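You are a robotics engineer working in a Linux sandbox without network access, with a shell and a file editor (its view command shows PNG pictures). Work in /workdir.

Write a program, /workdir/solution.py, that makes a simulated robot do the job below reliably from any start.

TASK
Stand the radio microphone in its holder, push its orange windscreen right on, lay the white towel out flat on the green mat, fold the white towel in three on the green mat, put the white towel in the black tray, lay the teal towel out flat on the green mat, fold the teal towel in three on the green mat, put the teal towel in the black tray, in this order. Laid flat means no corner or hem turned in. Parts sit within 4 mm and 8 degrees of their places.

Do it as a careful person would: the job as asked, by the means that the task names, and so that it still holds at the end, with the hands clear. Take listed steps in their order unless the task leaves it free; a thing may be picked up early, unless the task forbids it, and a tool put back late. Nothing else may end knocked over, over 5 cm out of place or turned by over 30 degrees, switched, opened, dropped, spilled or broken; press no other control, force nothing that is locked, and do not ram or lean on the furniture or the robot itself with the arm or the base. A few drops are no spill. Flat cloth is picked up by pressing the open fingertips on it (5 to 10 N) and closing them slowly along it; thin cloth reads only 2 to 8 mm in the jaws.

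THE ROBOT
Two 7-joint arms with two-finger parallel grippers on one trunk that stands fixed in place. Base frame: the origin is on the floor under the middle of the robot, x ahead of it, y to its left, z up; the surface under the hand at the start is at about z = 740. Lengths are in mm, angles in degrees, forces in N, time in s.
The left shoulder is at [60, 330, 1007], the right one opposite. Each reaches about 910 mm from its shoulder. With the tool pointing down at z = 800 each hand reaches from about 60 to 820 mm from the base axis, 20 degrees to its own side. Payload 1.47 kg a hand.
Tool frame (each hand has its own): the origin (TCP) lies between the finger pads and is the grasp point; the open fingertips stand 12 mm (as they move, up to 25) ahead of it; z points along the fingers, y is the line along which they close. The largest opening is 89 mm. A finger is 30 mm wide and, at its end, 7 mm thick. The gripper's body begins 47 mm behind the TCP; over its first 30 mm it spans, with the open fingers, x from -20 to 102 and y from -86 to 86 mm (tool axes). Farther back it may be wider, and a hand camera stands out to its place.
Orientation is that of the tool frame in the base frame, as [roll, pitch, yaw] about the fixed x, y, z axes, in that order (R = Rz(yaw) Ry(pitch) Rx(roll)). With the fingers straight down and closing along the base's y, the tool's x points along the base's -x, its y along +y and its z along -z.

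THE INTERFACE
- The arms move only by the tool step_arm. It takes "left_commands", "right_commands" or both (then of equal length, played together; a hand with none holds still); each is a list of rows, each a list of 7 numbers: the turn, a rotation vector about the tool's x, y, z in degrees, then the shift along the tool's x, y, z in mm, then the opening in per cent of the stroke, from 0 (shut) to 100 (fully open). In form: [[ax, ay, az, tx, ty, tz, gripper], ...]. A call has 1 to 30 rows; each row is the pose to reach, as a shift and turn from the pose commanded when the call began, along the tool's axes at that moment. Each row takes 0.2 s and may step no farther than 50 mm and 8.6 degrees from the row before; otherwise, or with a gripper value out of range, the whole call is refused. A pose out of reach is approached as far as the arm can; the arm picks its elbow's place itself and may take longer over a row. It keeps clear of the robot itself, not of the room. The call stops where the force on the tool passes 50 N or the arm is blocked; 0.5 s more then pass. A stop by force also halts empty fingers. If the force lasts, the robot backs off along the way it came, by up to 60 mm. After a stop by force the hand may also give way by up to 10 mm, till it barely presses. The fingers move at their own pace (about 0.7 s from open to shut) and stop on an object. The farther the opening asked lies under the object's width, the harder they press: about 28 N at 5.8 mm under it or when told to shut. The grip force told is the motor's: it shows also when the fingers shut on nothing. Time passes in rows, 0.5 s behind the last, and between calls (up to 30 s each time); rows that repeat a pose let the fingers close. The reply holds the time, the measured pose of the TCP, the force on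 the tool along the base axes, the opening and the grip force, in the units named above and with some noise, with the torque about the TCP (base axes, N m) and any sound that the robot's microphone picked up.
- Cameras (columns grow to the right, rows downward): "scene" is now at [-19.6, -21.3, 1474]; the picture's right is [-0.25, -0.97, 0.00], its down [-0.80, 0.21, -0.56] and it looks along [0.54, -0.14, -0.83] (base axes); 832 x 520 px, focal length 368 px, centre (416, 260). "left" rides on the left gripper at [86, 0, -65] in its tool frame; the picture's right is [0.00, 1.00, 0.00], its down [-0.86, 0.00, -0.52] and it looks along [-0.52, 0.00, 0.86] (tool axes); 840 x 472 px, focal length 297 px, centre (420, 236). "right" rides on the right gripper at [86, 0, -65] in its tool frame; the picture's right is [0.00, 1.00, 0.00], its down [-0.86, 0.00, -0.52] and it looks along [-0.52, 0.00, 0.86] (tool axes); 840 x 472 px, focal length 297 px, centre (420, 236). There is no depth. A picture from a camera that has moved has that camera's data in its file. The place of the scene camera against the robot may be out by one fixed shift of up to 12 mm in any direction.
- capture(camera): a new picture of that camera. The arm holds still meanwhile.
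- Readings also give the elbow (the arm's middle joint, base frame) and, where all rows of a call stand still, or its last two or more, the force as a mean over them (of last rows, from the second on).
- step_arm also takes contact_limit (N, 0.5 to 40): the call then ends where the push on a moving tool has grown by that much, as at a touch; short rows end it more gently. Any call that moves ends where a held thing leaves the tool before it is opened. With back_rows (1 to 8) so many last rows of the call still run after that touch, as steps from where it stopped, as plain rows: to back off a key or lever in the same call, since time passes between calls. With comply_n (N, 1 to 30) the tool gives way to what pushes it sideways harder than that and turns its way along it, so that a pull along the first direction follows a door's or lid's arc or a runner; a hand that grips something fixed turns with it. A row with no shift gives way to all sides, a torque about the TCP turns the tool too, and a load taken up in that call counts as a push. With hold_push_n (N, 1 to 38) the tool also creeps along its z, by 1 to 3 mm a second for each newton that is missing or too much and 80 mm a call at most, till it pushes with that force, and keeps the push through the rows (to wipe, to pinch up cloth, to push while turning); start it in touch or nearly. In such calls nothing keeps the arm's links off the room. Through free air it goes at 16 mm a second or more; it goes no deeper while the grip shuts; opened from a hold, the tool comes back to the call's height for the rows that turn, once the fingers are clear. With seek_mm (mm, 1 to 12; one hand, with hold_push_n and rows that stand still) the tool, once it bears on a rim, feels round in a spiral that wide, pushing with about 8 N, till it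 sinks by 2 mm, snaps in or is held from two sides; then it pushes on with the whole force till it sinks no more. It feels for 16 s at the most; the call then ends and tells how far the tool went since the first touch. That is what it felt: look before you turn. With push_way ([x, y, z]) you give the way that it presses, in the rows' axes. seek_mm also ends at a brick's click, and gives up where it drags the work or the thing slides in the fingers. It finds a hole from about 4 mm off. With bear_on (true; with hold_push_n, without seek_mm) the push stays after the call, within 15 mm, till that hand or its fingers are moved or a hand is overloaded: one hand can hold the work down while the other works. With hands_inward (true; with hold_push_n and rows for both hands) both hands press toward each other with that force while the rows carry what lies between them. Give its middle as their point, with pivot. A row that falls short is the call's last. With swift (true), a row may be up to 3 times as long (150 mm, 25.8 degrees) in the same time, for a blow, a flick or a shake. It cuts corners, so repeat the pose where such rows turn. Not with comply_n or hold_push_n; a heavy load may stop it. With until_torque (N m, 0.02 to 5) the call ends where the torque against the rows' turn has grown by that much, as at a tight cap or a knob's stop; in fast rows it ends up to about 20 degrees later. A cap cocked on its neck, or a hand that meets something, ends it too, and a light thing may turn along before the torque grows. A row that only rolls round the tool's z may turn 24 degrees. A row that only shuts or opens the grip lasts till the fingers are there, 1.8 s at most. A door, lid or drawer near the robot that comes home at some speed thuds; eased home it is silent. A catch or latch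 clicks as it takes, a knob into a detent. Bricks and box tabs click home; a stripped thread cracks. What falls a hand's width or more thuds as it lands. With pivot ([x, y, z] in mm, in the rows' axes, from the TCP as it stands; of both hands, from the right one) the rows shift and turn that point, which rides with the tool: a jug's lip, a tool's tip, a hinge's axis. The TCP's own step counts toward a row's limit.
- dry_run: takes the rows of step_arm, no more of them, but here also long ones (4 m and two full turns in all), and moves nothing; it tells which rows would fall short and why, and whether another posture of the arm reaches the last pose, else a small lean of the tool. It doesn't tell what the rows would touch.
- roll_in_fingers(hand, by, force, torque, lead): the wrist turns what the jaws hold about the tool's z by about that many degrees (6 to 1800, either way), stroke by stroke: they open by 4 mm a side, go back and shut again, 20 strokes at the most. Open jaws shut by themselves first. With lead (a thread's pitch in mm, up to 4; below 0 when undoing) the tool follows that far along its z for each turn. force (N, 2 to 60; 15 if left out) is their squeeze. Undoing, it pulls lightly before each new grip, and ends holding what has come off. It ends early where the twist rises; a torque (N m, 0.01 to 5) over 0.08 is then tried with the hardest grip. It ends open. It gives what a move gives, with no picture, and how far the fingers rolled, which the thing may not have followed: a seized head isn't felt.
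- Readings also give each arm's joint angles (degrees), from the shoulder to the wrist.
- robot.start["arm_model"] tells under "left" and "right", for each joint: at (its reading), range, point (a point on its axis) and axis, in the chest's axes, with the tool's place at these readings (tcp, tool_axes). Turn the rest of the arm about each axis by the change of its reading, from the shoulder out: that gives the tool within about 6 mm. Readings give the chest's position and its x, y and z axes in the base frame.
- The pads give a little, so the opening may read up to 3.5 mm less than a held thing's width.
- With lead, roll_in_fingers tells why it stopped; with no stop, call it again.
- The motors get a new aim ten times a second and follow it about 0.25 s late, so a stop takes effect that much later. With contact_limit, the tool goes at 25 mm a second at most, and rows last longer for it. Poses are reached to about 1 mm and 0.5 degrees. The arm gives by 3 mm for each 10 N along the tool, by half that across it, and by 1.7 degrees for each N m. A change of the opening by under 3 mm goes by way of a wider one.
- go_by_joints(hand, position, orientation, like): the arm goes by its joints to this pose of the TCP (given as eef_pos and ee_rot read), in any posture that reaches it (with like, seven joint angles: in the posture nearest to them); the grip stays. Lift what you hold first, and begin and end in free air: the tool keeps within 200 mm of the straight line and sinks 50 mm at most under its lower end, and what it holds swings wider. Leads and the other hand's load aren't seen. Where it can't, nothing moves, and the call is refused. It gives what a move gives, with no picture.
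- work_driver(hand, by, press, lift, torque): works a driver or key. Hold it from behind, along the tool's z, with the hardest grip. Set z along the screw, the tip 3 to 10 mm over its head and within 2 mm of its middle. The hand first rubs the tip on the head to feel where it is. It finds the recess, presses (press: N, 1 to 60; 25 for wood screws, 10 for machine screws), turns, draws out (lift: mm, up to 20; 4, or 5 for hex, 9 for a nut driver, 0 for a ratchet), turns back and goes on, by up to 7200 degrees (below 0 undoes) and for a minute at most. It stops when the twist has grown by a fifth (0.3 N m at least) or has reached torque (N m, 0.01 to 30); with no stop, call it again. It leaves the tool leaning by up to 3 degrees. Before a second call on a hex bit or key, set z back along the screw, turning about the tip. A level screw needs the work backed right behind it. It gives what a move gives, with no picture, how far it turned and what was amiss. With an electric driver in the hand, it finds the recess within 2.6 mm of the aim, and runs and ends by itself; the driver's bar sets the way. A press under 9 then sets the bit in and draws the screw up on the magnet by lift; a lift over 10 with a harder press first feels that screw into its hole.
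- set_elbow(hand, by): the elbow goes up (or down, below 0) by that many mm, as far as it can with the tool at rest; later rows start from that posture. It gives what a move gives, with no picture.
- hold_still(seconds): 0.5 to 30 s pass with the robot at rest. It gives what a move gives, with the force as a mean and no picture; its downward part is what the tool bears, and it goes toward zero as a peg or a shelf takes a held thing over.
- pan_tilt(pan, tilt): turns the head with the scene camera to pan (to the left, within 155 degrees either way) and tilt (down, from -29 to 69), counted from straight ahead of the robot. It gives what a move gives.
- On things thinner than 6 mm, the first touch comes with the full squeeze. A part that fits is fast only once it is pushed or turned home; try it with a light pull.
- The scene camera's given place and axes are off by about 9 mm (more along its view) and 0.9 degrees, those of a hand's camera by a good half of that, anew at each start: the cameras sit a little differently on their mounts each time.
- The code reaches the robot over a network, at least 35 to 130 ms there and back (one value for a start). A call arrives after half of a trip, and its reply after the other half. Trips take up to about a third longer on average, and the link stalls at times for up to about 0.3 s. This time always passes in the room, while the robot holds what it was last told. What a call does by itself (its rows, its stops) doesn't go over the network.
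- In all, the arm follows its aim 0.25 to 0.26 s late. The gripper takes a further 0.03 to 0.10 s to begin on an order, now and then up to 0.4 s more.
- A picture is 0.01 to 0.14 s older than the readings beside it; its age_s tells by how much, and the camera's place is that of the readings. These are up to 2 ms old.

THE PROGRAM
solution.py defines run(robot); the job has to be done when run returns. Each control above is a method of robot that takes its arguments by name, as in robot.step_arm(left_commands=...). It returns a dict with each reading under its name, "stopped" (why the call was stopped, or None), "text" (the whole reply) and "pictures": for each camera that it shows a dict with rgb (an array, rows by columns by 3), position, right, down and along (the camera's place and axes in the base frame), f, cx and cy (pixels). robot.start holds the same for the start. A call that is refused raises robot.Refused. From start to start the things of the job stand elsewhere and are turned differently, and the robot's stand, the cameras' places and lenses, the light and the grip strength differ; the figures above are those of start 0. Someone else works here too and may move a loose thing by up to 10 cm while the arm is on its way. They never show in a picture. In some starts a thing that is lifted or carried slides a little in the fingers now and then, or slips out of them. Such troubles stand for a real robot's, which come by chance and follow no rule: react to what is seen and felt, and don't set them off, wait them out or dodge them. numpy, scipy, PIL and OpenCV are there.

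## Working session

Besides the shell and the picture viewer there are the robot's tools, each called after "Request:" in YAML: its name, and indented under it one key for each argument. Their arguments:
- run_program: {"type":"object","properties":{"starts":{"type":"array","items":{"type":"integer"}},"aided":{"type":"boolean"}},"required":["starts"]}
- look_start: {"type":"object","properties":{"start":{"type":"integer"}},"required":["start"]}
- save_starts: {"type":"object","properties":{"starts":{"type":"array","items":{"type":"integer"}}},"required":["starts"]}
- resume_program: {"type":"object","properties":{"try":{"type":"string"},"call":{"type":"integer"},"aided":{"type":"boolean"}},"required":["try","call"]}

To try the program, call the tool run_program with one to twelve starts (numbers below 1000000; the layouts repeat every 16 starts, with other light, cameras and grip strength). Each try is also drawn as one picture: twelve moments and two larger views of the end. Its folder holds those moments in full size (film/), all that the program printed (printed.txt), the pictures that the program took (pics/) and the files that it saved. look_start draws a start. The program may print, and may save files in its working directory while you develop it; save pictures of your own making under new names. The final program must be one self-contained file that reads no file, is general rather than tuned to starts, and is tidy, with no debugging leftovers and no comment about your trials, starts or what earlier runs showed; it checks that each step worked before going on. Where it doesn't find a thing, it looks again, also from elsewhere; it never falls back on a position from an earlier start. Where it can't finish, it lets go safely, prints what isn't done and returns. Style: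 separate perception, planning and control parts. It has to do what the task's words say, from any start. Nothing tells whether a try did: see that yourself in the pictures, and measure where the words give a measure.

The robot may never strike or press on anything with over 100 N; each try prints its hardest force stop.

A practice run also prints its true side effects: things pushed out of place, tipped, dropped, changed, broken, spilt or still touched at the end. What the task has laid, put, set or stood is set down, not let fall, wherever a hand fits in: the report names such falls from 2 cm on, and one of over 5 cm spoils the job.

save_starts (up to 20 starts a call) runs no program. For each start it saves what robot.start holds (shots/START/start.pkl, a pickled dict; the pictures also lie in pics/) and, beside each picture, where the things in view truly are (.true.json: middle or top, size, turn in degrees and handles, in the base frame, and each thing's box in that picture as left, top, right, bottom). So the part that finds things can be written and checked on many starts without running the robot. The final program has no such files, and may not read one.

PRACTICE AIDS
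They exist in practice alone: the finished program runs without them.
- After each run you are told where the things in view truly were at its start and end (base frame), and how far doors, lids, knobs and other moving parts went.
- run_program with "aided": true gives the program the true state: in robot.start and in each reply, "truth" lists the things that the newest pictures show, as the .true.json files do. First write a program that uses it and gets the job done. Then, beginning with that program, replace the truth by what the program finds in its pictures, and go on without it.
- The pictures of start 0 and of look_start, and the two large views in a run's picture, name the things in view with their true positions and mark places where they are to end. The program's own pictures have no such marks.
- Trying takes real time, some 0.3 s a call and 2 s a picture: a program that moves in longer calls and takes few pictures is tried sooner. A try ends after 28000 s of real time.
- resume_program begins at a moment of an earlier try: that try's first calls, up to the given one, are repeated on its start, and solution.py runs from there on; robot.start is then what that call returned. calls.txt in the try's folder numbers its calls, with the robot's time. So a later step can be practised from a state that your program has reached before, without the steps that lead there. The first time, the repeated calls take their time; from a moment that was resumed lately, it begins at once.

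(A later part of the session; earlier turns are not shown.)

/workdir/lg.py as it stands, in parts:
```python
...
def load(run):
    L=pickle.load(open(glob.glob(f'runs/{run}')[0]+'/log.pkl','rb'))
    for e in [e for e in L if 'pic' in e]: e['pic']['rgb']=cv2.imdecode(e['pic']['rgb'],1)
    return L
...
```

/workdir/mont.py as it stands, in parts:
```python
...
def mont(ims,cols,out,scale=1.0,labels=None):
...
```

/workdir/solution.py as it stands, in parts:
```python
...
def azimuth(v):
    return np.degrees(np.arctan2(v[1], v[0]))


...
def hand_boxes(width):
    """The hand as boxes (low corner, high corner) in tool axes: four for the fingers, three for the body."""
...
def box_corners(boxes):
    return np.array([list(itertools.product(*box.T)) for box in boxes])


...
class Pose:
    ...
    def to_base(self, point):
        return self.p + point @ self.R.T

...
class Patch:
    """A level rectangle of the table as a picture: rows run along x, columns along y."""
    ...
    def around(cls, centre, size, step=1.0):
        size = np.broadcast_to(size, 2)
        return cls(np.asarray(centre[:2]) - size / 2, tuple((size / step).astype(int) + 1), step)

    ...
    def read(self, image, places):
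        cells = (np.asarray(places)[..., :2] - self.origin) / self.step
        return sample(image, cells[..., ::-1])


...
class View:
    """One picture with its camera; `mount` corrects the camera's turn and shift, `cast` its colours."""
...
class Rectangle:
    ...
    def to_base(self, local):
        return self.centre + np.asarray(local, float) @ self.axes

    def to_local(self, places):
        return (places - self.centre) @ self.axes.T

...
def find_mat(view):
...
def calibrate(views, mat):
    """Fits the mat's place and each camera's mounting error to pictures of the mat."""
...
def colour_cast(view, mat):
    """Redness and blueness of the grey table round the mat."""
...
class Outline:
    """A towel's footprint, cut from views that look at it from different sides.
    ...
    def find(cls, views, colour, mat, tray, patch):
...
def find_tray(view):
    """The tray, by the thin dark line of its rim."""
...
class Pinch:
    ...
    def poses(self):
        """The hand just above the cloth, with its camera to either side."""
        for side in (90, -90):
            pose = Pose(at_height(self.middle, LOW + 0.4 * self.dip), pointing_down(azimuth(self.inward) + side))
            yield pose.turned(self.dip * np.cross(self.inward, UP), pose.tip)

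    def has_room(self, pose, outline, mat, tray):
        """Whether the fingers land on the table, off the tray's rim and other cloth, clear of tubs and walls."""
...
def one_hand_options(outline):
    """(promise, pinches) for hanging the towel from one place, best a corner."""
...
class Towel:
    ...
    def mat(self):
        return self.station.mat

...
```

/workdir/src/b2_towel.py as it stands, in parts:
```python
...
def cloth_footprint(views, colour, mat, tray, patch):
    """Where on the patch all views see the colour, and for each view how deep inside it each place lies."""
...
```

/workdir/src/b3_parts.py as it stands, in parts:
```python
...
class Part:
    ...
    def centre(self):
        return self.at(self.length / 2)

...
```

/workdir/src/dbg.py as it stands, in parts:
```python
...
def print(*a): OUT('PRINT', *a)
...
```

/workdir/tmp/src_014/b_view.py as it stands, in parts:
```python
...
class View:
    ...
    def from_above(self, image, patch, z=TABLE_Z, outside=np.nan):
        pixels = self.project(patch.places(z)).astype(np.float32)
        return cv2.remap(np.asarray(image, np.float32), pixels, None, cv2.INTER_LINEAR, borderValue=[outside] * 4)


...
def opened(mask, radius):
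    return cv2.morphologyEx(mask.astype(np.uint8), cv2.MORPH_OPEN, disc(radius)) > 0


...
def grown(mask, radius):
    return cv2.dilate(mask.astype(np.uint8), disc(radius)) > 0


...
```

Request:
run_program:
  starts: [100,101,102,103,104,105,106,107,108,109,110,111]

```text
start 100: the program ran to its end; ended at 605 s after 373 calls; force stops 0; side effects: none; picture: runs/019_start100/film.png
truly, at the start (base frame, mm): microphone holder middle [748.0, -143.0, 775.0], turned 87.0 degrees; radio microphone middle [655.0, -50.0, 764.0], turned 178.0 degrees; foam windscreen middle [724.0, 53.0, 777.0], turned -152.0 degrees; white towel middle [392.0, -494.0, 763.0], its own corners [[489.0, -501.0, 772.0], [398.0, -459.0, 742.0], [441.0, -430.0, 745.0], [307.0, -620.0, 747.0]], 27% lying open; green mat top [425.0, -70.0, 740.0], turned 90.0 degrees; stage tray top [338.0, 406.0, 744.0], turned -87.0 degrees; teal towel middle [434.0, -776.0, 756.0], its own corners [[525.0, -808.0, 743.0], [446.0, -758.0, 743.0], [263.0, -706.0, 743.0], [450.0, -897.0, 772.0]], 45% lying open; black tray middle [338.0, 406.0, 752.0], turned -87.0 degrees
truly, at the end (base frame, mm): microphone holder middle [748.0, -143.0, 775.0], turned 87.0 degrees; radio microphone middle [749.0, -144.0, 858.0], turned 16.0 degrees; foam windscreen middle [749.0, -144.0, 941.0], turned -166.0 degrees; white towel middle [394.0, 409.0, 754.0], its own corners [[445.0, 264.0, 754.0], [367.0, 260.0, 765.0], [343.0, 553.0, 769.0], [423.0, 551.0, 759.0]], 34% lying open; green mat top [425.0, -70.0, 740.0], turned 90.0 degrees; stage tray top [338.0, 406.0, 744.0], turned -87.0 degrees; teal towel middle [288.0, 407.0, 754.0], its own corners [[340.0, 276.0, 753.0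], [266.0, 257.0, 763.0], [233.0, 543.0, 773.0], [309.0, 556.0, 754.0]], 33% lying open
Putting away the white towel: it does not lie as it should.
The job is done.

start 101: the program ran to its end; ended at 660 s after 402 calls; force stops 0; side effects: none; picture: runs/019_start101/film.png
truly, at the start (base frame, mm): microphone holder middle [738.0, -189.0, 775.0], turned -77.0 degrees; radio microphone middle [666.0, -117.0, 764.0], turned 166.0 degrees; foam windscreen middle [811.0, -82.0, 773.0], turned 159.0 degrees; white towel middle [400.0, -492.0, 763.0], its own corners [[481.0, -483.0, 767.0], [395.0, -467.0, 743.0], [450.0, -424.0, 766.0], [379.0, -630.0, 745.0]], 25% lying open; green mat top [425.0, -70.0, 740.0], turned 90.0 degrees; stage tray top [373.0, 439.0, 744.0], turned -106.0 degrees; teal towel middle [341.0, -711.0, 756.0], its own corners [[434.0, -751.0, 743.0], [360.0, -692.0, 742.0], [182.0, -614.0, 743.0], [330.0, -859.0, 743.0]], 47% lying open; vocal board middle [704.0, -127.0, 747.0], turned -104.0 degrees; black tray middle [373.0, 439.0, 752.0], turned -106.0 degrees
truly, at the end (base frame, mm): microphone holder middle [739.0, -190.0, 775.0], turned -79.0 degrees; radio microphone middle [739.0, -190.0, 858.0], turned 7.0 degrees; foam windscreen middle [739.0, -190.0, 941.0], turned 151.0 degrees; white towel middle [432.0, 423.0, 756.0], its own corners [[355.0, 292.0, 762.0], [419.0, 575.0, 758.0], [483.0, 555.0, 763.0], [423.0, 278.0, 769.0]], 31% lying open; green mat top [425.0, -70.0, 740.0], turned 90.0 degrees; stage tray top [373.0, 439.0, 744.0], turned -106.0 degrees; teal towel middle [319.0, 455.0, 753.0], its own corners [[393.0, 587.0, 753.0], [310.0, 608.0, 761.0], [240.0, 325.0, 765.0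], [323.0, 305.0, 753.0]], 35% lying open
Setting up the microphone: the part has moved; trying again.
Putting away the teal towel: no hand can take it.
Putting away the teal towel: no hand can take it.
Putting away the teal towel: no hand can take it.
Putting away the teal towel: no hand can take it.
The job is done.

start 102: the program ran to its end; ended at 613 s after 365 calls; force stops 0; side effects: none; picture: runs/019_start102/film.png
truly, at the start (base frame, mm): microphone holder middle [754.0, -240.0, 775.0], turned -63.0 degrees; radio microphone middle [663.0, -122.0, 764.0], turned 177.0 degrees; foam windscreen middle [738.0, -16.0, 777.0], turned -113.0 degrees; white towel middle [307.0, -515.0, 762.0], its own corners [[413.0, -521.0, 764.0], [316.0, -483.0, 742.0], [370.0, -459.0, 758.0], [222.0, -644.0, 743.0]], 28% lying open; green mat top [425.0, -120.0, 740.0], turned 90.0 degrees; stage tray top [355.0, 379.0, 744.0], turned -88.0 degrees; teal towel middle [459.0, -804.0, 755.0], its own corners [[551.0, -833.0, 743.0], [472.0, -782.0, 743.0], [288.0, -739.0, 743.0], [471.0, -947.0, 753.0]], 46% lying open; black tray middle [355.0, 379.0, 752.0], turned -88.0 degrees; vocal board middle [702.0, -124.0, 747.0], turned -93.0 degrees
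truly, at the end (base frame, mm): microphone holder middle [745.0, -212.0, 775.0], turned -64.0 degrees; radio microphone middle [744.0, -213.0, 858.0], turned 7.0 degrees; foam windscreen middle [744.0, -213.0, 941.0], turned -128.0 degrees; white towel middle [407.0, 384.0, 754.0], its own corners [[354.0, 528.0, 767.0], [371.0, 237.0, 764.0], [455.0, 240.0, 751.0], [438.0, 525.0, 756.0]], 33% lying open; green mat top [425.0, -120.0, 740.0], turned 90.0 degrees; stage tray top [355.0, 379.0, 744.0], turned -88.0 degrees; teal towel middle [300.0, 369.0, 753.0], its own corners [[274.0, 216.0, 768.0], [336.0, 222.0, 757.0], [333.0, 516.0, 753.0], [244.0, 511.0, 765.0]], 37% lying open
The job is done.

start 103: the program ran to its end; ended at 686 s after 395 calls; force stops 0; side effects: none; picture: runs/019_start103/film.png
truly, at the start (base frame, mm): microphone holder middle [762.0, -276.0, 775.0], turned -83.0 degrees; radio microphone middle [663.0, -160.0, 764.0], turned 175.0 degrees; foam windscreen middle [769.0, 50.0, 769.0], turned -90.0 degrees; white towel middle [356.0, -576.0, 762.0], its own corners [[465.0, -589.0, 758.0], [364.0, -542.0, 742.0], [416.0, -517.0, 748.0], [311.0, -686.0, 743.0]], 28% lying open; green mat top [425.0, -170.0, 740.0], turned 90.0 degrees; stage tray top [331.0, 280.0, 744.0], turned -91.0 degrees; teal towel middle [454.0, -820.0, 756.0], its own corners [[550.0, -844.0, 743.0], [467.0, -798.0, 742.0], [284.0, -750.0, 743.0], [472.0, -963.0, 743.0]], 45% lying open; black tray middle [331.0, 280.0, 752.0], turned -91.0 degrees; red t-shirt middle [788.0, 318.0, 790.0], its own corners (two of the hem, then the upper outer ends) [[911.0, 322.0, 746.0], [774.0, 308.0, 745.0], [902.0, 378.0, 745.0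], [857.0, 261.0, 745.0]], the middle of its top edge [652.0, 351.0, 748.0], 11% lying open
truly, at the end (base frame, mm): microphone holder middle [743.0, -257.0, 775.0], turned -83.0 degrees; radio microphone middle [743.0, -257.0, 858.0], turned 4.0 degrees; foam windscreen middle [743.0, -257.0, 941.0], turned 127.0 degrees; white towel middle [390.0, 287.0, 754.0], its own corners [[432.0, 144.0, 763.0], [363.0, 143.0, 764.0], [349.0, 429.0, 772.0], [424.0, 433.0, 753.0]], 34% lying open; green mat top [425.0, -170.0, 740.0], turned 90.0 degrees; stage tray top [331.0, 280.0, 744.0], turned -91.0 degrees; teal towel middle [279.0, 285.0, 753.0], its own corners [[316.0, 432.0, 753.0], [232.0, 430.0, 764.0], [235.0, 138.0, 764.0], [322.0, 141.0, 753.0]], 35% lying open; black tray middle [331.0, 280.0, 752.0], turned -91.0 degrees
The job is done.

start 104: the program ran to its end; ended at 604 s after 346 calls; force stops 0; side effects: none; picture: runs/019_start104/film.png
truly, at the start (base frame, mm): microphone holder middle [790.0, -213.0, 775.0], turned 111.0 degrees; radio microphone middle [670.0, -121.0, 764.0], turned -174.0 degrees; foam windscreen middle [725.0, -41.0, 777.0], turned -150.0 degrees; white towel middle [311.0, -509.0, 763.0], its own corners [[390.0, -497.0, 765.0], [307.0, -475.0, 742.0], [359.0, -436.0, 743.0], [272.0, -649.0, 747.0]], 25% lying open; green mat top [425.0, -120.0, 740.0], turned 90.0 degrees; stage tray top [333.0, 338.0, 744.0], turned -87.0 degrees; teal towel middle [358.0, -801.0, 756.0], its own corners [[458.0, -824.0, 743.0], [373.0, -776.0, 743.0], [222.0, -684.0, 746.0], [397.0, -887.0, 754.0]], 37% lying open; black tray middle [333.0, 338.0, 752.0], turned -87.0 degrees; vocal board middle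 [709.0, -116.0, 747.0], turned -84.0 degrees
truly, at the end (base frame, mm): microphone holder middle [768.0, -202.0, 775.0], turned 116.0 degrees; radio microphone middle [768.0, -203.0, 858.0], turned 7.0 degrees; foam windscreen middle [768.0, -203.0, 941.0], turned -164.0 degrees; white towel middle [392.0, 341.0, 754.0], its own corners [[443.0, 204.0, 763.0], [374.0, 195.0, 774.0], [334.0, 481.0, 767.0], [413.0, 490.0, 753.0]], 33% lying open; green mat top [425.0, -120.0, 740.0], turned 90.0 degrees; stage tray top [333.0, 338.0, 744.0], turned -87.0 degrees; teal towel middle [280.0, 339.0, 753.0], its own corners [[335.0, 199.0, 755.0], [248.0, 191.0, 755.0], [222.0, 478.0, 774.0], [304.0, 487.0, 753.0]], 35% lying open; black tray middle [333.0, 338.0, 752.0], turned -87.0 degrees
The job is done.

start 105: the program ran to its end; ended at 658 s after 371 calls; force stops 0; side effects: none; picture: runs/019_start105/film.png
truly, at the start (base frame, mm): microphone holder middle [732.0, -182.0, 774.0], turned -90.0 degrees; radio microphone middle [663.0, -63.0, 764.0], turned -180.0 degrees; foam windscreen middle [842.0, -123.0, 768.0], turned 10.0 degrees; white towel middle [318.0, -477.0, 763.0], its own corners [[409.0, -521.0, 766.0], [324.0, -448.0, 742.0], [384.0, -419.0, 747.0], [253.0, -605.0, 745.0]], 27% lying open; green mat top [425.0, -70.0, 740.0], turned 90.0 degrees; stage tray top [335.0, 373.0, 744.0], turned -89.0 degrees; teal towel middle [449.0, -779.0, 757.0], its own corners [[549.0, -793.0, 743.0], [460.0, -753.0, 743.0], [304.0, -670.0, 753.0], [509.0, -858.0, 757.0]], 33% lying open; black tray middle [335.0, 373.0, 752.0], turned -89.0 degrees
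truly, at the end (base frame, mm): microphone holder middle [750.0, -149.0, 775.0], turned -95.0 degrees; radio microphone middle [750.0, -150.0, 858.0], turned 13.0 degrees; foam windscreen middle [750.0, -150.0, 941.0], turned 9.0 degrees; white towel middle [389.0, 372.0, 754.0], its own corners [[346.0, 234.0, 766.0], [432.0, 224.0, 752.0], [427.0, 511.0, 757.0], [351.0, 524.0, 763.0]], 34% lying open; green mat top [425.0, -70.0, 740.0], turned 90.0 degrees; stage tray top [335.0, 373.0, 744.0], turned -89.0 degrees; teal towel middle [281.0, 374.0, 753.0], its own corners [[328.0, 232.0, 753.0], [243.0, 227.0, 762.0], [230.0, 518.0, 774.0], [315.0, 520.0, 754.0]], 35% lying open; black tray middle [335.0, 373.0, 752.0], turned -89.0 degrees
The job is done.

start 106: the program ran to its end; ended at 586 s after 344 calls; force stops 0; side effects: none; picture: runs/019_start106/film.png
truly, at the start (base frame, mm): microphone holder middle [749.0, -230.0, 773.0], turned 97.0 degrees; radio microphone middle [673.0, -89.0, 764.0], turned 170.0 degrees; foam windscreen middle [822.0, 53.0, 768.0], turned -152.0 degrees; white towel middle [340.0, -496.0, 762.0], its own corners [[443.0, -500.0, 746.0], [344.0, -468.0, 742.0], [383.0, -442.0, 750.0], [278.0, -623.0, 746.0]], 27% lying open; green mat top [425.0, -120.0, 740.0], turned 90.0 degrees; stage tray top [332.0, 360.0, 744.0], turned -91.0 degrees; teal towel middle [361.0, -809.0, 756.0], its own corners [[454.0, -850.0, 743.0], [372.0, -794.0, 742.0], [200.0, -714.0, 743.0], [354.0, -947.0, 759.0]], 47% lying open; black tray middle [332.0, 360.0, 752.0], turned -91.0 degrees
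truly, at the end (base frame, mm): microphone holder middle [740.0, -265.0, 766.0], turned 92.0 degrees; radio microphone middle [739.0, -265.0, 849.0], turned 2.0 degrees; foam windscreen middle [739.0, -265.0, 932.0], turned -165.0 degrees; white towel middle [387.0, 362.0, 753.0], its own corners [[337.0, 508.0, 765.0], [422.0, 509.0, 756.0], [428.0, 219.0, 757.0], [344.0, 217.0, 759.0]], 34% lying open; green mat top [425.0, -120.0, 740.0], turned 90.0 degrees; stage tray top [332.0, 360.0, 744.0], turned -91.0 degrees; teal towel middle [280.0, 364.0, 753.0], its own corners [[323.0, 219.0, 753.0], [314.0, 511.0, 754.0], [228.0, 509.0, 760.0], [237.0, 218.0, 763.0]], 35% lying open
The job is done.

start 107: the program ran to its end; ended at 572 s after 345 calls; force stops 0; side effects: none; picture: runs/019_start107/film.png
truly, at the start (base frame, mm): microphone holder middle [769.0, -202.0, 772.0], turned 137.0 degrees; radio microphone middle [664.0, -80.0, 764.0], turned -172.0 degrees; foam windscreen middle [757.0, 13.0, 777.0], turned -51.0 degrees; white towel middle [428.0, -420.0, 763.0], its own corners [[509.0, -411.0, 772.0], [422.0, -394.0, 743.0], [475.0, -349.0, 765.0], [406.0, -561.0, 744.0]], 26% lying open; green mat top [425.0, -20.0, 740.0], turned 90.0 degrees; stage tray top [437.0, 493.0, 744.0], turned -82.0 degrees; teal towel middle [369.0, -673.0, 755.0], its own corners [[463.0, -702.0, 743.0], [384.0, -650.0, 743.0], [200.0, -598.0, 743.0], [376.0, -820.0, 743.0]], 47% lying open; black tray middle [437.0, 493.0, 752.0], turned -82.0 degrees; blue t-shirt middle [795.0, -514.0, 800.0], its own corners (two of the hem, then the upper outer ends) [[705.0, -489.0, 746.0], [752.0, -505.0, 745.0], [689.0, -536.0, 760.0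], [722.0, -553.0, 745.0]], the middle of its top edge [828.0, -533.0, 842.0], 9% lying open
truly, at the end (base frame, mm): microphone holder middle [777.0, -225.0, 766.0], turned 137.0 degrees; radio microphone middle [777.0, -225.0, 849.0], turned 6.0 degrees; foam windscreen middle [777.0, -225.0, 932.0], turned -105.0 degrees; white towel middle [489.0, 498.0, 753.0], its own corners [[546.0, 355.0, 751.0], [502.0, 645.0, 757.0], [417.0, 634.0, 765.0], [463.0, 350.0, 764.0]], 35% lying open; green mat top [425.0, -20.0, 740.0], turned 90.0 degrees; stage tray top [437.0, 493.0, 744.0], turned -82.0 degrees; teal towel middle [381.0, 490.0, 754.0], its own corners [[440.0, 356.0, 753.0], [394.0, 641.0, 752.0], [307.0, 623.0, 752.0], [361.0, 338.0, 767.0]], 34% lying open
The job is done.

start 108: the program ran to its end; ended at 606 s after 371 calls; force stops 0; side effects: none; picture: runs/019_start108/film.png
truly, at the start (base frame, mm): microphone holder middle [737.0, -137.0, 774.0], turned 97.0 degrees; radio microphone middle [657.0, -18.0, 764.0], turned -177.0 degrees; foam windscreen middle [869.0, -25.0, 768.0], turned 103.0 degrees; white towel middle [342.0, -405.0, 764.0], its own corners [[441.0, -429.0, 747.0], [344.0, -376.0, 742.0], [403.0, -354.0, 760.0], [277.0, -535.0, 746.0]], 26% lying open; green mat top [425.0, -20.0, 740.0], turned 90.0 degrees; stage tray top [415.0, 494.0, 744.0], turned -87.0 degrees; teal towel middle [389.0, -742.0, 757.0], its own corners [[490.0, -763.0, 743.0], [407.0, -715.0, 743.0], [252.0, -635.0, 752.0], [392.0, -847.0, 790.0]], 39% lying open; black tray middle [415.0, 494.0, 752.0], turned -87.0 degrees; red t-shirt middle [788.0, 468.0, 790.0], its own corners (two of the hem, then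 the upper outer ends) [[910.0, 472.0, 746.0], [774.0, 458.0, 745.0], [902.0, 528.0, 745.0], [857.0, 411.0, 745.0]], the middle of its top edge [652.0, 501.0, 748.0], 11% lying open; laundry tub middle [785.0, 473.0, 780.0], turned -90.0 degrees; vocal board middle [696.0, -16.0, 747.0], turned -87.0 degrees
truly, at the end (base frame, mm): microphone holder middle [746.0, -102.0, 775.0], turned 97.0 degrees; radio microphone middle [745.0, -101.0, 858.0], turned 15.0 degrees; foam windscreen middle [745.0, -101.0, 941.0], turned 101.0 degrees; white towel middle [470.0, 491.0, 753.0], its own corners [[412.0, 636.0, 763.0], [432.0, 345.0, 769.0], [517.0, 345.0, 752.0], [499.0, 639.0, 753.0]], 36% lying open; green mat top [425.0, -20.0, 740.0], turned 90.0 degrees; stage tray top [416.0, 492.0, 744.0], turned -87.0 degrees; teal towel middle [361.0, 490.0, 753.0], its own corners [[328.0, 339.0, 754.0], [298.0, 631.0, 765.0], [384.0, 641.0, 753.0], [414.0, 351.0, 758.0]], 35% lying open
The job is done.

start 109: the program ran to its end; ended at 701 s after 403 calls; force stops 0; side effects: none; picture: runs/019_start109/film.png
truly, at the start (base frame, mm): microphone holder middle [798.0, -85.0, 773.0], turned -122.0 degrees; radio microphone middle [671.0, -11.0, 764.0], turned 177.0 degrees; foam windscreen middle [727.0, 168.0, 764.0], turned -54.0 degrees; white towel middle [404.0, -424.0, 762.0], its own corners [[506.0, -424.0, 761.0], [411.0, -390.0, 742.0], [479.0, -375.0, 757.0], [273.0, -517.0, 748.0]], 33% lying open; green mat top [425.0, -20.0, 740.0], turned 90.0 degrees; stage tray top [335.0, 430.0, 744.0], turned -90.0 degrees; teal towel middle [358.0, -650.0, 756.0], its own corners [[448.0, -686.0, 743.0], [375.0, -631.0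, 743.0], [196.0, -567.0, 743.0], [354.0, -795.0, 743.0]], 45% lying open; vocal board middle [711.0, -13.0, 747.0], turned -93.0 degrees; black tray middle [335.0, 430.0, 752.0], turned -90.0 degrees
truly, at the end (base frame, mm): microphone holder middle [840.0, -166.0, 766.0], turned -130.0 degrees; radio microphone middle [840.0, -167.0, 849.0], turned 10.0 degrees; foam windscreen middle [840.0, -167.0, 932.0], turned -34.0 degrees; white towel middle [391.0, 431.0, 753.0], its own corners [[337.0, 574.0, 762.0], [348.0, 283.0, 762.0], [437.0, 288.0, 753.0], [425.0, 576.0, 754.0]], 35% lying open; green mat top [425.0, -20.0, 740.0], turned 90.0 degrees; stage tray top [335.0, 430.0, 744.0], turned -90.0 degrees; teal towel middle [283.0, 433.0, 754.0], its own corners [[318.0, 582.0, 753.0], [236.0, 576.0, 767.0], [243.0, 284.0, 767.0], [329.0, 293.0, 754.0]], 35% lying open; black tray middle [335.0, 430.0, 752.0], turned -90.0 degrees
Setting up the microphone: the fingers shut on nothing; trying again.
Setting up the microphone: stopped (left hand): the held thing left the tool; the commanded pose is now the measured one; trying again.
The job is done.

start 110: the program ran to its end; ended at 664 s after 384 calls; force stops 0; side effects: none; picture: runs/019_start110/film.png
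truly, at the start (base frame, mm): microphone holder middle [762.0, -209.0, 775.0], turned 68.0 degrees; radio microphone middle [653.0, -129.0, 764.0], turned -175.0 degrees; foam windscreen middle [848.0, -103.0, 768.0], turned 142.0 degrees; white towel middle [417.0, -500.0, 763.0], its own corners [[522.0, -518.0, 759.0], [412.0, -475.0, 742.0], [467.0, -426.0, 770.0], [401.0, -642.0, 745.0]], 27% lying open; green mat top [425.0, -120.0, 740.0], turned 90.0 degrees; stage tray top [448.0, 395.0, 744.0], turned -91.0 degrees; teal towel middle [425.0, -779.0, 756.0], its own corners [[509.0, -817.0, 743.0], [428.0, -770.0, 742.0], [291.0, -714.0, 743.0], [427.0, -918.0, 743.0]], 41% lying open; black tray middle [448.0, 395.0, 752.0], turned -91.0 degrees
truly, at the end (base frame, mm): microphone holder middle [744.0, -208.0, 775.0], turned 68.0 degrees; radio microphone middle [744.0, -208.0, 858.0], turned 7.0 degrees; foam windscreen middle [744.0, -208.0, 941.0], turned 140.0 degrees; white towel middle [505.0, 395.0, 753.0], its own corners [[542.0, 247.0, 754.0], [457.0, 252.0, 765.0], [453.0, 542.0, 764.0], [542.0, 538.0, 754.0]], 36% lying open; green mat top [425.0, -120.0, 740.0], turned 90.0 degrees; stage tray top [448.0, 395.0, 744.0], turned -91.0 degrees; teal towel middle [393.0, 402.0, 753.0], its own corners [[341.0, 550.0, 761.0], [347.0, 259.0, 766.0], [433.0, 256.0, 751.0], [431.0, 543.0, 754.0]], 35% lying open; black tray middle [448.0, 395.0, 752.0], turned -91.0 degrees
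Setting up the microphone: the part has moved; trying again.
The job is done.

start 111: the program ran to its end; ended at 684 s after 414 calls; force stops 0; side effects: none; picture: runs/019_start111/film.png
truly, at the start (base frame, mm): microphone holder middle [747.0, -134.0, 775.0], turned -104.0 degrees; radio microphone middle [652.0, -73.0, 764.0], turned 174.0 degrees; foam windscreen middle [784.0, 42.0, 773.0], turned 105.0 degrees; white towel middle [401.0, -469.0, 763.0], its own corners [[504.0, -487.0, 753.0], [396.0, -443.0, 743.0], [448.0, -399.0, 767.0], [375.0, -607.0, 747.0]], 27% lying open; green mat top [425.0, -70.0, 740.0], turned 90.0 degrees; stage tray top [396.0, 433.0, 744.0], turned -103.0 degrees; teal towel middle [334.0, -786.0, 756.0], its own corners [[429.0, -827.0, 743.0], [347.0, -773.0, 742.0], [175.0, -691.0, 743.0], [326.0, -897.0, 773.0]], 45% lying open; black tray middle [396.0, 433.0, 752.0], turned -103.0 degrees; vocal board middle [691.0, -77.0, 747.0], turned -96.0 degrees
truly, at the end (base frame, mm): microphone holder middle [729.0, -132.0, 775.0], turned -103.0 degrees; radio microphone middle [728.0, -132.0, 858.0], turned 14.0 degrees; foam windscreen middle [728.0, -132.0, 941.0], turned 91.0 degrees; white towel middle [449.0, 422.0, 753.0], its own corners [[373.0, 292.0, 762.0], [430.0, 573.0, 764.0], [514.0, 554.0, 753.0], [457.0, 273.0, 757.0]], 34% lying open; green mat top [425.0, -70.0, 740.0], turned 90.0 degrees; stage tray top [396.0, 433.0, 744.0], turned -103.0 degrees; teal towel middle [341.0, 447.0, 753.0], its own corners [[327.0, 601.0, 761.0], [269.0, 314.0, 762.0], [351.0, 299.0, 755.0], [406.0, 583.0, 753.0]], 35% lying open; black tray middle [396.0, 433.0, 752.0], turned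 -103.0 degrees
Putting away the teal towel: no hand can take it.
The job is done.
```

View /workdir/runs/019_start101/film.png

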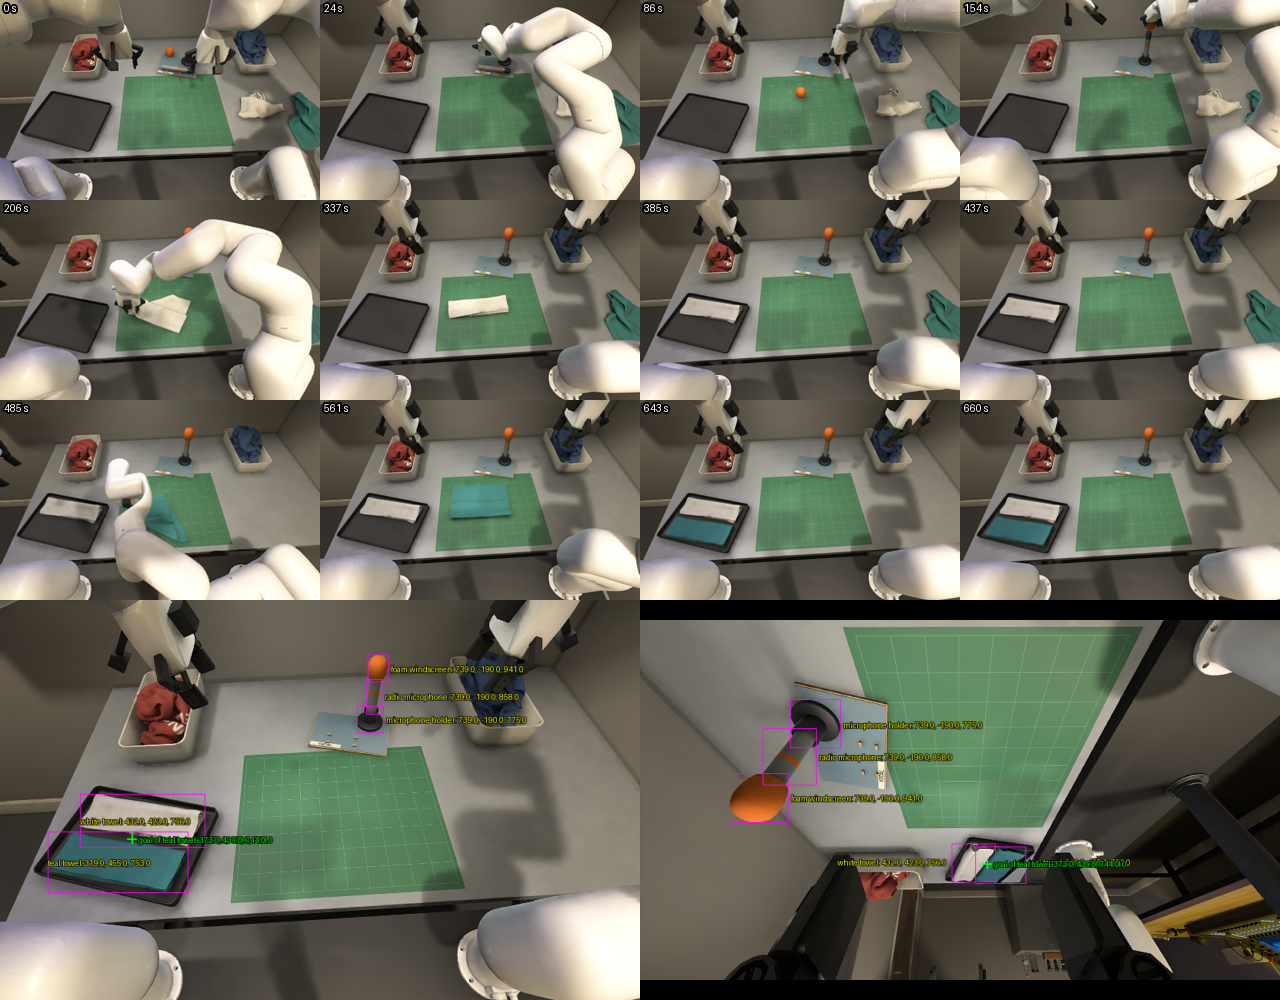

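```bash
cd /workdir; ls runs/019_start101; ls runs/019_start101/pics | wc -l; ls runs/019_start101/pics | grep png | tr '\n' ' '; cat mont.py; cut -c1-110 runs/019_start101/calls.txt | awk '{print}' | sed -n 215,300p
```

```text
calls.txt
film
film.png
pics
printed.txt
solution.py
246
000_left.png 000_right.png 000_scene.png 006_scene.png 007_left.png 008_right.png 011_left.png 012_right.png 014_scene.png 015_scene.png 018_left.png 019_right.png 020_scene.png 025_left.png 026_right.png 027_scene.png 035_left.png 036_right.png 037_scene.png 042_left.png 043_right.png 044_scene.png 062_left.png 063_right.png 064_scene.png 068_left.png 069_right.png 070_scene.png 085_left.png 086_right.png 087_scene.png 099_left.png 100_right.png 101_scene.png 105_left.png 106_right.png 107_scene.png 119_left.png 120_right.png 121_scene.png 130_left.png 131_right.png 132_scene.png 134_left.png 135_right.png 136_scene.png 137_scene.png 141_right.png 145_right.png 159_left.png 160_right.png 161_scene.png 178_left.png 179_right.png 180_scene.png 197_left.png 198_right.png 199_scene.png 214_left.png 215_right.png 216_scene.png 230_left.png 231_right.png 232_scene.png 233_scene.png 244_scene.png 250_scene.png 254_left.png 257_left.png 260_left.png 261_right.png 262_scene.png 263_scene.png 267_right.png 270_right.png 274_left.png 275_right.png 276_scene.png 277_scene.png 281_right.png 284_right.png 288_left.png 289_right.png 290_scene.png 291_scene.png 295_right.png 298_right.png 302_left.png 303_right.png 304_scene.png 305_scene.png 309_right.png 312_right.png 316_left.png 317_right.png 318_scene.png 319_scene.png 323_right.png 326_right.png 340_left.png 341_right.png 342_scene.png 360_left.png 361_right.png 362_scene.png 375_left.png 376_right.png 377_scene.png 390_left.png 391_right.png 392_scene.png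 393_scene.png 403_scene.png 405_scene.png 410_scene.png 414_left.png 417_left.png 419_scene.png 423_left.png 426_left.png 429_left.png 430_right.png 431_scene.png import cv2,sys,numpy as np
def mont(ims,cols,out,scale=1.0,labels=None):
    ims=[cv2.imread(i) if isinstance(i,str) else i for i in ims]
    ims=[cv2.resize(i,None,fx=scale,fy=scale,interpolation=cv2.INTER_AREA if scale<1 else cv2.INTER_CUBIC) for i in ims]
    h=max(i.shape[0] for i in ims); w=max(i.shape[1] for i in ims)
    rows=(len(ims)+cols-1)//cols
    M=np.zeros((rows*h,cols*w,3),np.uint8)
    for k,i in enumerate(ims):
        if i.ndim==2: i=cv2.cvtColor(i,cv2.COLOR_GRAY2BGR)
        i=i.copy()
        if labels: cv2.putText(i,str(labels[k]),(5,18),0,0.6,(0,255,255),2)
        M[k//cols*h:k//cols*h+i.shape[0],k%cols*w:k%cols*w+i.shape[1]]=i
    cv2.imwrite(out,M)
if __name__=='__main__':
    mont(sys.argv[4:],int(sys.argv[2]),sys.argv[1],float(sys.argv[3]),[a.split('/')[-1][:-4] for a in sys.argv[4:]])
215 355.6 s step_arm
216 355.6 s capture
217 357.7 s step_arm
218 360.6 s step_arm
219 362.0 s step_arm
220 366.5 s step_arm
221 367.8 s go_by_joints
222 367.9 s capture
223 371.3 s step_arm
224 375.1 s step_arm
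225 376.1 s hold_still
226 376.2 s capture
227 378.2 s step_arm
228 379.2 s hold_still
229 379.3 s capture
230 383.9 s step_arm
231 385.0 s hold_still
232 385.0 s capture
233 385.1 s capture
234 385.2 s capture
235 385.4 s capture
236 388.2 s step_arm
237 392.0 s step_arm
238 393.1 s hold_still
239 393.1 s capture
240 395.1 s step_arm
241 396.1 s hold_still
242 396.2 s capture
243 397.6 s hold_still
244 401.2 s step_arm
245 402.2 s hold_still
246 402.3 s capture
247 402.4 s capture
248 402.4 s capture
249 402.6 s capture
250 405.5 s step_arm
251 409.2 s step_arm
252 410.3 s hold_still
253 410.4 s capture
254 412.4 s step_arm
255 413.4 s hold_still
256 413.5 s capture
257 414.8 s hold_still
258 418.4 s step_arm
259 419.5 s hold_still
260 419.5 s capture
261 419.6 s capture
262 419.7 s capture
263 419.8 s capture
264 422.7 s step_arm
265 426.5 s step_arm
266 427.8 s hold_still
267 427.8 s capture
268 430.0 s step_arm
269 431.0 s hold_still
270 431.1 s capture
271 432.4 s hold_still
272 436.0 s step_arm
273 437.1 s hold_still
274 437.2 s capture
275 437.2 s capture
276 437.3 s capture
277 437.5 s capture
278 440.5 s step_arm
279 444.3 s step_arm
280 445.4 s hold_still
281 445.4 s capture
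282 447.4 s step_arm
283 448.4 s hold_still
284 448.5 s capture
285 449.9 s hold_still
286 453.4 s step_arm
287 454.5 s hold_still
288 454.6 s capture
289 454.6 s capture
290 454.7 s capture
291 454.9 s capture
292 457.8 s step_arm
293 461.6 s step_arm
294 462.6 s hold_still
295 462.7 s capture
296 464.7 s step_arm
297 465.7 s hold_still
298 465.8 s capture
299 468.6 s step_arm
300 470.3 s step_arm
```

```bash
cd /workdir && cat runs/019_start101/pics/267_right.json | head -c 700; echo; ls shots | head -30 | tr '\n' ' '; cat fake.py | head -70
```

```text
{"position": [460.1, -517.6, 1169.2], "right": [-0.001, -0.9127, 0.4086], "down": [-0.8662, 0.2049, 0.4557], "along": [-0.4997, -0.3534, -0.7909], "f": 297.2, "cx": 420.0, "cy": 236.0, "age_s": 0.019}
0 1 10 11 12 13 14 15 2 3 4 5 6 7 8 9 """Kinematic stand-in for the robot with flat painted pictures, to catch coding errors offline."""
import pickle,numpy as np,cv2,sys,os
os.chdir('/workdir/tmp'); open('trace.txt','w').close()
G={'__name__':'__main__'}; exec(compile(open('/workdir/solution.py').read(),'/workdir/solution.py','exec'),G)
globals().update({k:v for k,v in G.items() if k!='print'})
class Fake:
    class Refused(Exception): pass
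    def __init__(s,i,my):
        s.start=pickle.load(open(f'/workdir/shots/{i}/start.pkl','rb')); s.r=dict(s.start); s.my=my; s.k=0
        s.ch={h:Chain(s.start['arm_model'][h],s.start['chest position'],s.start['chest axes']) for h in HANDS}
        s.q={h:np.array(s.r[h+'_joint angles']) for h in HANDS}; s.P={h:s.ch[h].forward(s.q[h])[0] for h in HANDS}
    def out(s,st=None):
        for h in HANDS:
            s.r[h+'_eef_pos']=s.P[h].p.tolist(); s.r[h+'_ee_rot']=Rotation.from_matrix(s.P[h].R).as_euler('xyz',degrees=True).tolist(); s.r[h+'_joint angles']=s.q[h].tolist()
        return dict(s.r,stopped=st,text='')
    def hold_still(s,seconds): s.r['time']+=seconds; return s.out()
    def dry_run(s,**k): return dict(text='every row is in reach',stopped=None)
    def pan_tilt(s,**k): return s.out()
    def go_by_joints(s,hand,position,orientation,like):
        s.P[hand]=Pose(np.array(position),Rotation.from_euler('xyz',orientation,degrees=True).as_matrix()); s.q[hand]=s.ch[hand].solve(s.P[hand],np.array(like)); return s.out()
    def step_arm(s,**k):
        rel=False
        for h in HANDS:
            P0=s.P[h]
            for row in k.get(h+'_commands',[]):
                P=Pose(P0.to_base(np.array(row[3:6])),P0.R@turn(row[:3]))
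                assert norm(P.p-s.P[h].p)<=50 and norm(turn_vector(P.R.T@s.P[h].R))<=8.6
                q=s.ch[h].solve(P,s.q[h])
                if q is None: print('short',h,P.p,s.q[h])
                else: s.q[h]=q
                s.P[h]=P; rel|=s.r[h+'_finger_gap']==5 and row[6]>6; s.r[h+'_finger_gap']=max(5,row[6]*.89)
                if 'contact_limit' in k: break
        s.k+=rel; s.r['time']+=.5+.2*max(len(k.get(h+'_commands',[])) for h in HANDS)
        return s.out('touch' if 'contact_limit' in k else None)
    def capture(s,camera):
        p=dict(s.start['pictures'][camera])
        if camera!='scene':
            P=s.P[camera]; p.update(position=P.to_base(HAND_CAMERA),right=P.R[:,1],down=P.R@[-.856,0,-.517],along=P.R@[-.517,0,.856])
        v=View(camera,p); W=np.full((1200,2400,3),150,np.uint8); my=s.my
        def poly(pts,c): cv2.fillPoly(W,[np.array([[y+my+1200,x] for x,y in pts],np.int32)],c)
        def rect(x0,x1,y0,y1): return [(x0,y0),(x1,y0),(x1,y1),(x0,y1)]
        poly(rect(210,640,-260,260),(80,122,88)); poly(rect(312,562,339,689),(20,20,20)); poly(rect(320,554,347,681),(70,70,70))
        seq=[[(250,-400),(400,-380),(410,-480),(330,-540)],[(400,200),(480,-100),(400,-180),(320,-100)],[(300,200),(520,0),(350,-187),(290,-150)],rect(265,565,-110,190),rect(365,565,-110,190),rect(365,465,-110,190),rect(440,540,365,665)]
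        poly(seq[min(s.k,6)],(210,205,185)); poly([(x-(110 if s.k>11 else 0),y-(250 if s.k<7 else 0)) for x,y in seq[min(max(0,s.k-6),6)]],(48,86,82))
        X=v.on_level(np.moveaxis(np.indices(v.brightness.shape)[::-1],0,-1),741)
        p['rgb']=cv2.remap(W,(X[...,1]+1200).astype(np.float32),X[...,0].astype(np.float32),cv2.INTER_LINEAR)
        return dict(pictures={camera:p},stopped=None,text='')
G['run'](Fake(int(sys.argv[1]),int(sys.argv[2])))
```

```bash
cd /workdir && P=runs/019_start101/pics; python3 mont.py tmp/a.png 2 0.8 $P/267_right.png $P/270_right.png $P/323_right.png $P/326_right.png
```

```text
(no output)
```

View /workdir/tmp/a.png

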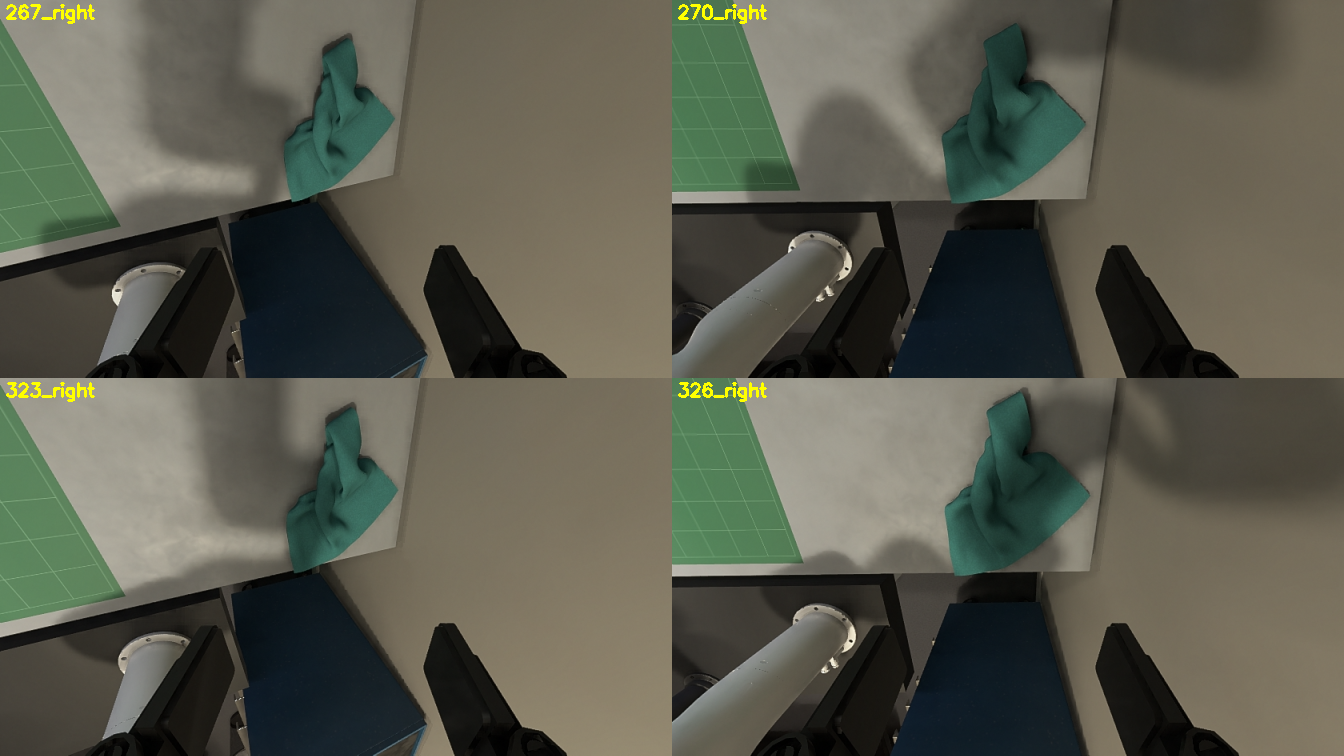

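```bash
cd /workdir && cat > off.py <<'EOF'
"""Offline helpers for clean runs: rebuild views from pics/."""
import json,glob,numpy as np,cv2,os
G={'__name__':'x'}; import types,sys
m=types.ModuleType('sol'); sys.modules['sol']=m; exec(compile(open('/workdir/solution.py').read(),'solution.py','exec'),m.__dict__)
globals().update({k:v for k,v in m.__dict__.items() if not k.startswith('__')})
class Run:
    def __init__(s,name):
        s.d=f'/workdir/runs/{name}/pics'; s.names=sorted(os.path.basename(f)[:-4] for f in glob.glob(s.d+'/*.png'))
        s.mounts={}; s.casts={}
        n=s.names
        s.mat=find_mat(s.view(n[3]))
        views=[s.view(x) for x in n[:2]+n[4:9]]
        s.mat,s.mounts=calibrate(views,s.mat)
        s.casts={v.camera:colour_cast(v,s.mat) for v in views[-3:]}
        s.tray=find_tray(s.view(n[9]))
    def view(s,n):
        p=json.load(open(f'{s.d}/{n}.json')); p['rgb']=cv2.imread(f'{s.d}/{n}.png')[...,::-1].copy(); c=n[4:]
        return View(c,p,s.mounts.get(c,np.zeros(6)),s.casts.get(c,(0.,0.)))
EOF
cat > t20.py <<'EOF'
from off import *
np.set_printoptions(precision=0,suppress=True)
r=Run('019_start101'); print(r.mat,r.tray)
for pair in (('267_right','270_right'),('323_right','326_right')):
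    o=Outline.find([r.view(n) for n in pair],'teal',r.mat,r.tray,Patch.around([398,-711],np.array([440,420])))
    print(pair)
    for pr,(p,) in sorted(one_hand_options(o),key=lambda x:-x[0]):
        out=[]
        for pose in p.poses():
            c=pose.to_base(box_corners(hand_boxes(p.width))); L=r.mat.to_local(c)
            out.append((p.has_room(pose,o,r.mat,r.tray),round(L[...,0].max()),round(L[...,1].min())))
        print(round(pr,3),p.edge,round(azimuth(p.inward)),out)
EOF
python3 t20.py
```

```text
Rectangle(centre=array([425., -69., 740.]), yaw=np.float64(0.13347212265918146), size=array([430., 520.])) Rectangle(centre=array([372., 438., 740.]), yaw=np.float64(-16.5), size=array([250., 350.]))
('267_right', '270_right')
0.197 [ 182. -615.  740.] -41 [(False, -131, -629), (False, -156, -664)]
0.178 [ 331. -858.  740.] 94 [(False, -53, -832), (False, 14, -832)]
0.151 [ 479. -739.  740.] 161 [(False, 99, -775), (False, 99, -719)]
0.125 [ 476. -736.  740.] 160 [(False, 96, -773), (False, 97, -716)]
0.125 [ 453. -693.  740.] -120 [(False, 124, -726), (False, 78, -715)]
0.121 [ 184. -615.  740.] -42 [(False, -129, -630), (False, -155, -664)]
0.105 [ 333. -856.  740.] 96 [(False, -51, -830), (False, 16, -830)]
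('323_right', '326_right')
0.197 [ 181. -615.  740.] -40 [(False, -133, -629), (False, -157, -664)]
0.177 [ 332. -857.  740.] 95 [(False, -53, -832), (False, 15, -832)]
0.162 [ 479. -739.  740.] 160 [(False, 99, -776), (False, 100, -719)]
0.125 [ 476. -737.  740.] 159 [(False, 96, -773), (False, 98, -718)]
0.125 [ 453. -692.  740.] -120 [(False, 124, -725), (False, 77, -714)]
0.121 [ 185. -614.  740.] -43 [(False, -127, -630), (False, -155, -662)]
0.104 [ 332. -856.  740.] 95 [(False, -53, -830), (False, 15, -830)]
```

```bash
cd /workdir && cat >> t20.py <<'EOF'
from mont import mont
ims=[]
for pair in (('267_right','270_right'),('323_right','326_right')):
    vs=[r.view(n) for n in pair]
    o=Outline.find(vs,'teal',r.mat,r.tray,Patch.around([398,-711],np.array([440,420])))
    im=np.nan_to_num(vs[1].from_above(vs[1].rgb,o.patch)).astype(np.uint8)[...,::-1].copy()
    ims.append(im[::-1,::-1].copy()); im[o.other_cloth]=(0,0,255); ims.append(im[::-1,::-1])
mont(ims,4,'tmp/a.png',0.8); print(r.casts)
EOF
python3 t20.py | tail -1
```

```text
{'left': (np.float32(0.05162188), np.float32(-0.0900245)), 'right': (np.float32(0.010583255), np.float32(-0.04749621)), 'scene': (np.float32(0.026394505), np.float32(-0.043710586))}
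```

View /workdir/tmp/a.png

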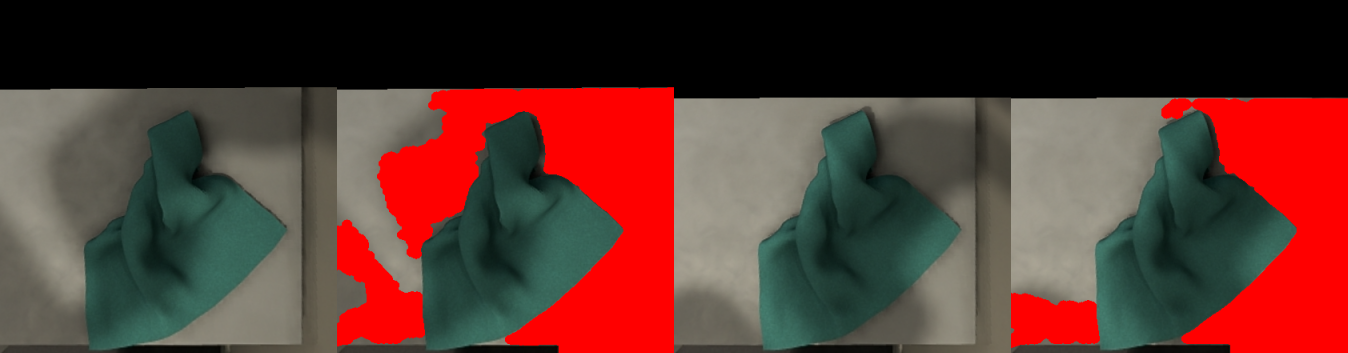

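```bash
cd /workdir && cat > t21.py <<'EOF'
from off import *
from mont import mont
import sys
ims=[];labs=[]
for name in sorted(os.path.basename(d) for d in glob.glob(f'runs/{sys.argv[1]}_*')):
    r=Run(name); n=r.names
    k=next(i for i in range(10,len(n)-1) if n[i].endswith('right') and n[i+1].endswith('right'))
    vs=[r.view(x) for x in n[k:k+2]]
    patch=Patch.around([398,r.mat.centre[1]-430],np.array([440,460]))
    fp,_=cloth_footprint(vs,'white',r.mat,r.tray,patch); fp=opened(fp,2)
    im=np.nan_to_num(vs[1].from_above(vs[1].rgb,patch)).astype(np.uint8)[...,::-1].copy()
    im[fp&grown(~fp,2)]=(0,0,255); ims.append(im[::-1,::-1]); labs.append(name[4:])
    y=np.nan_to_num(vs[1].from_above(-cv2.GaussianBlur(vs[1].blueness,(0,0),.8),patch))
    ims.append(cv2.applyColorMap(np.clip((y+0.03)/0.25*255,0,255).astype(np.uint8),cv2.COLORMAP_JET)[::-1,::-1]); labs.append('')
mont(ims,8,'tmp/a.png',0.45,labs)
EOF
python3 t21.py 019
```

```text
(no output)
```

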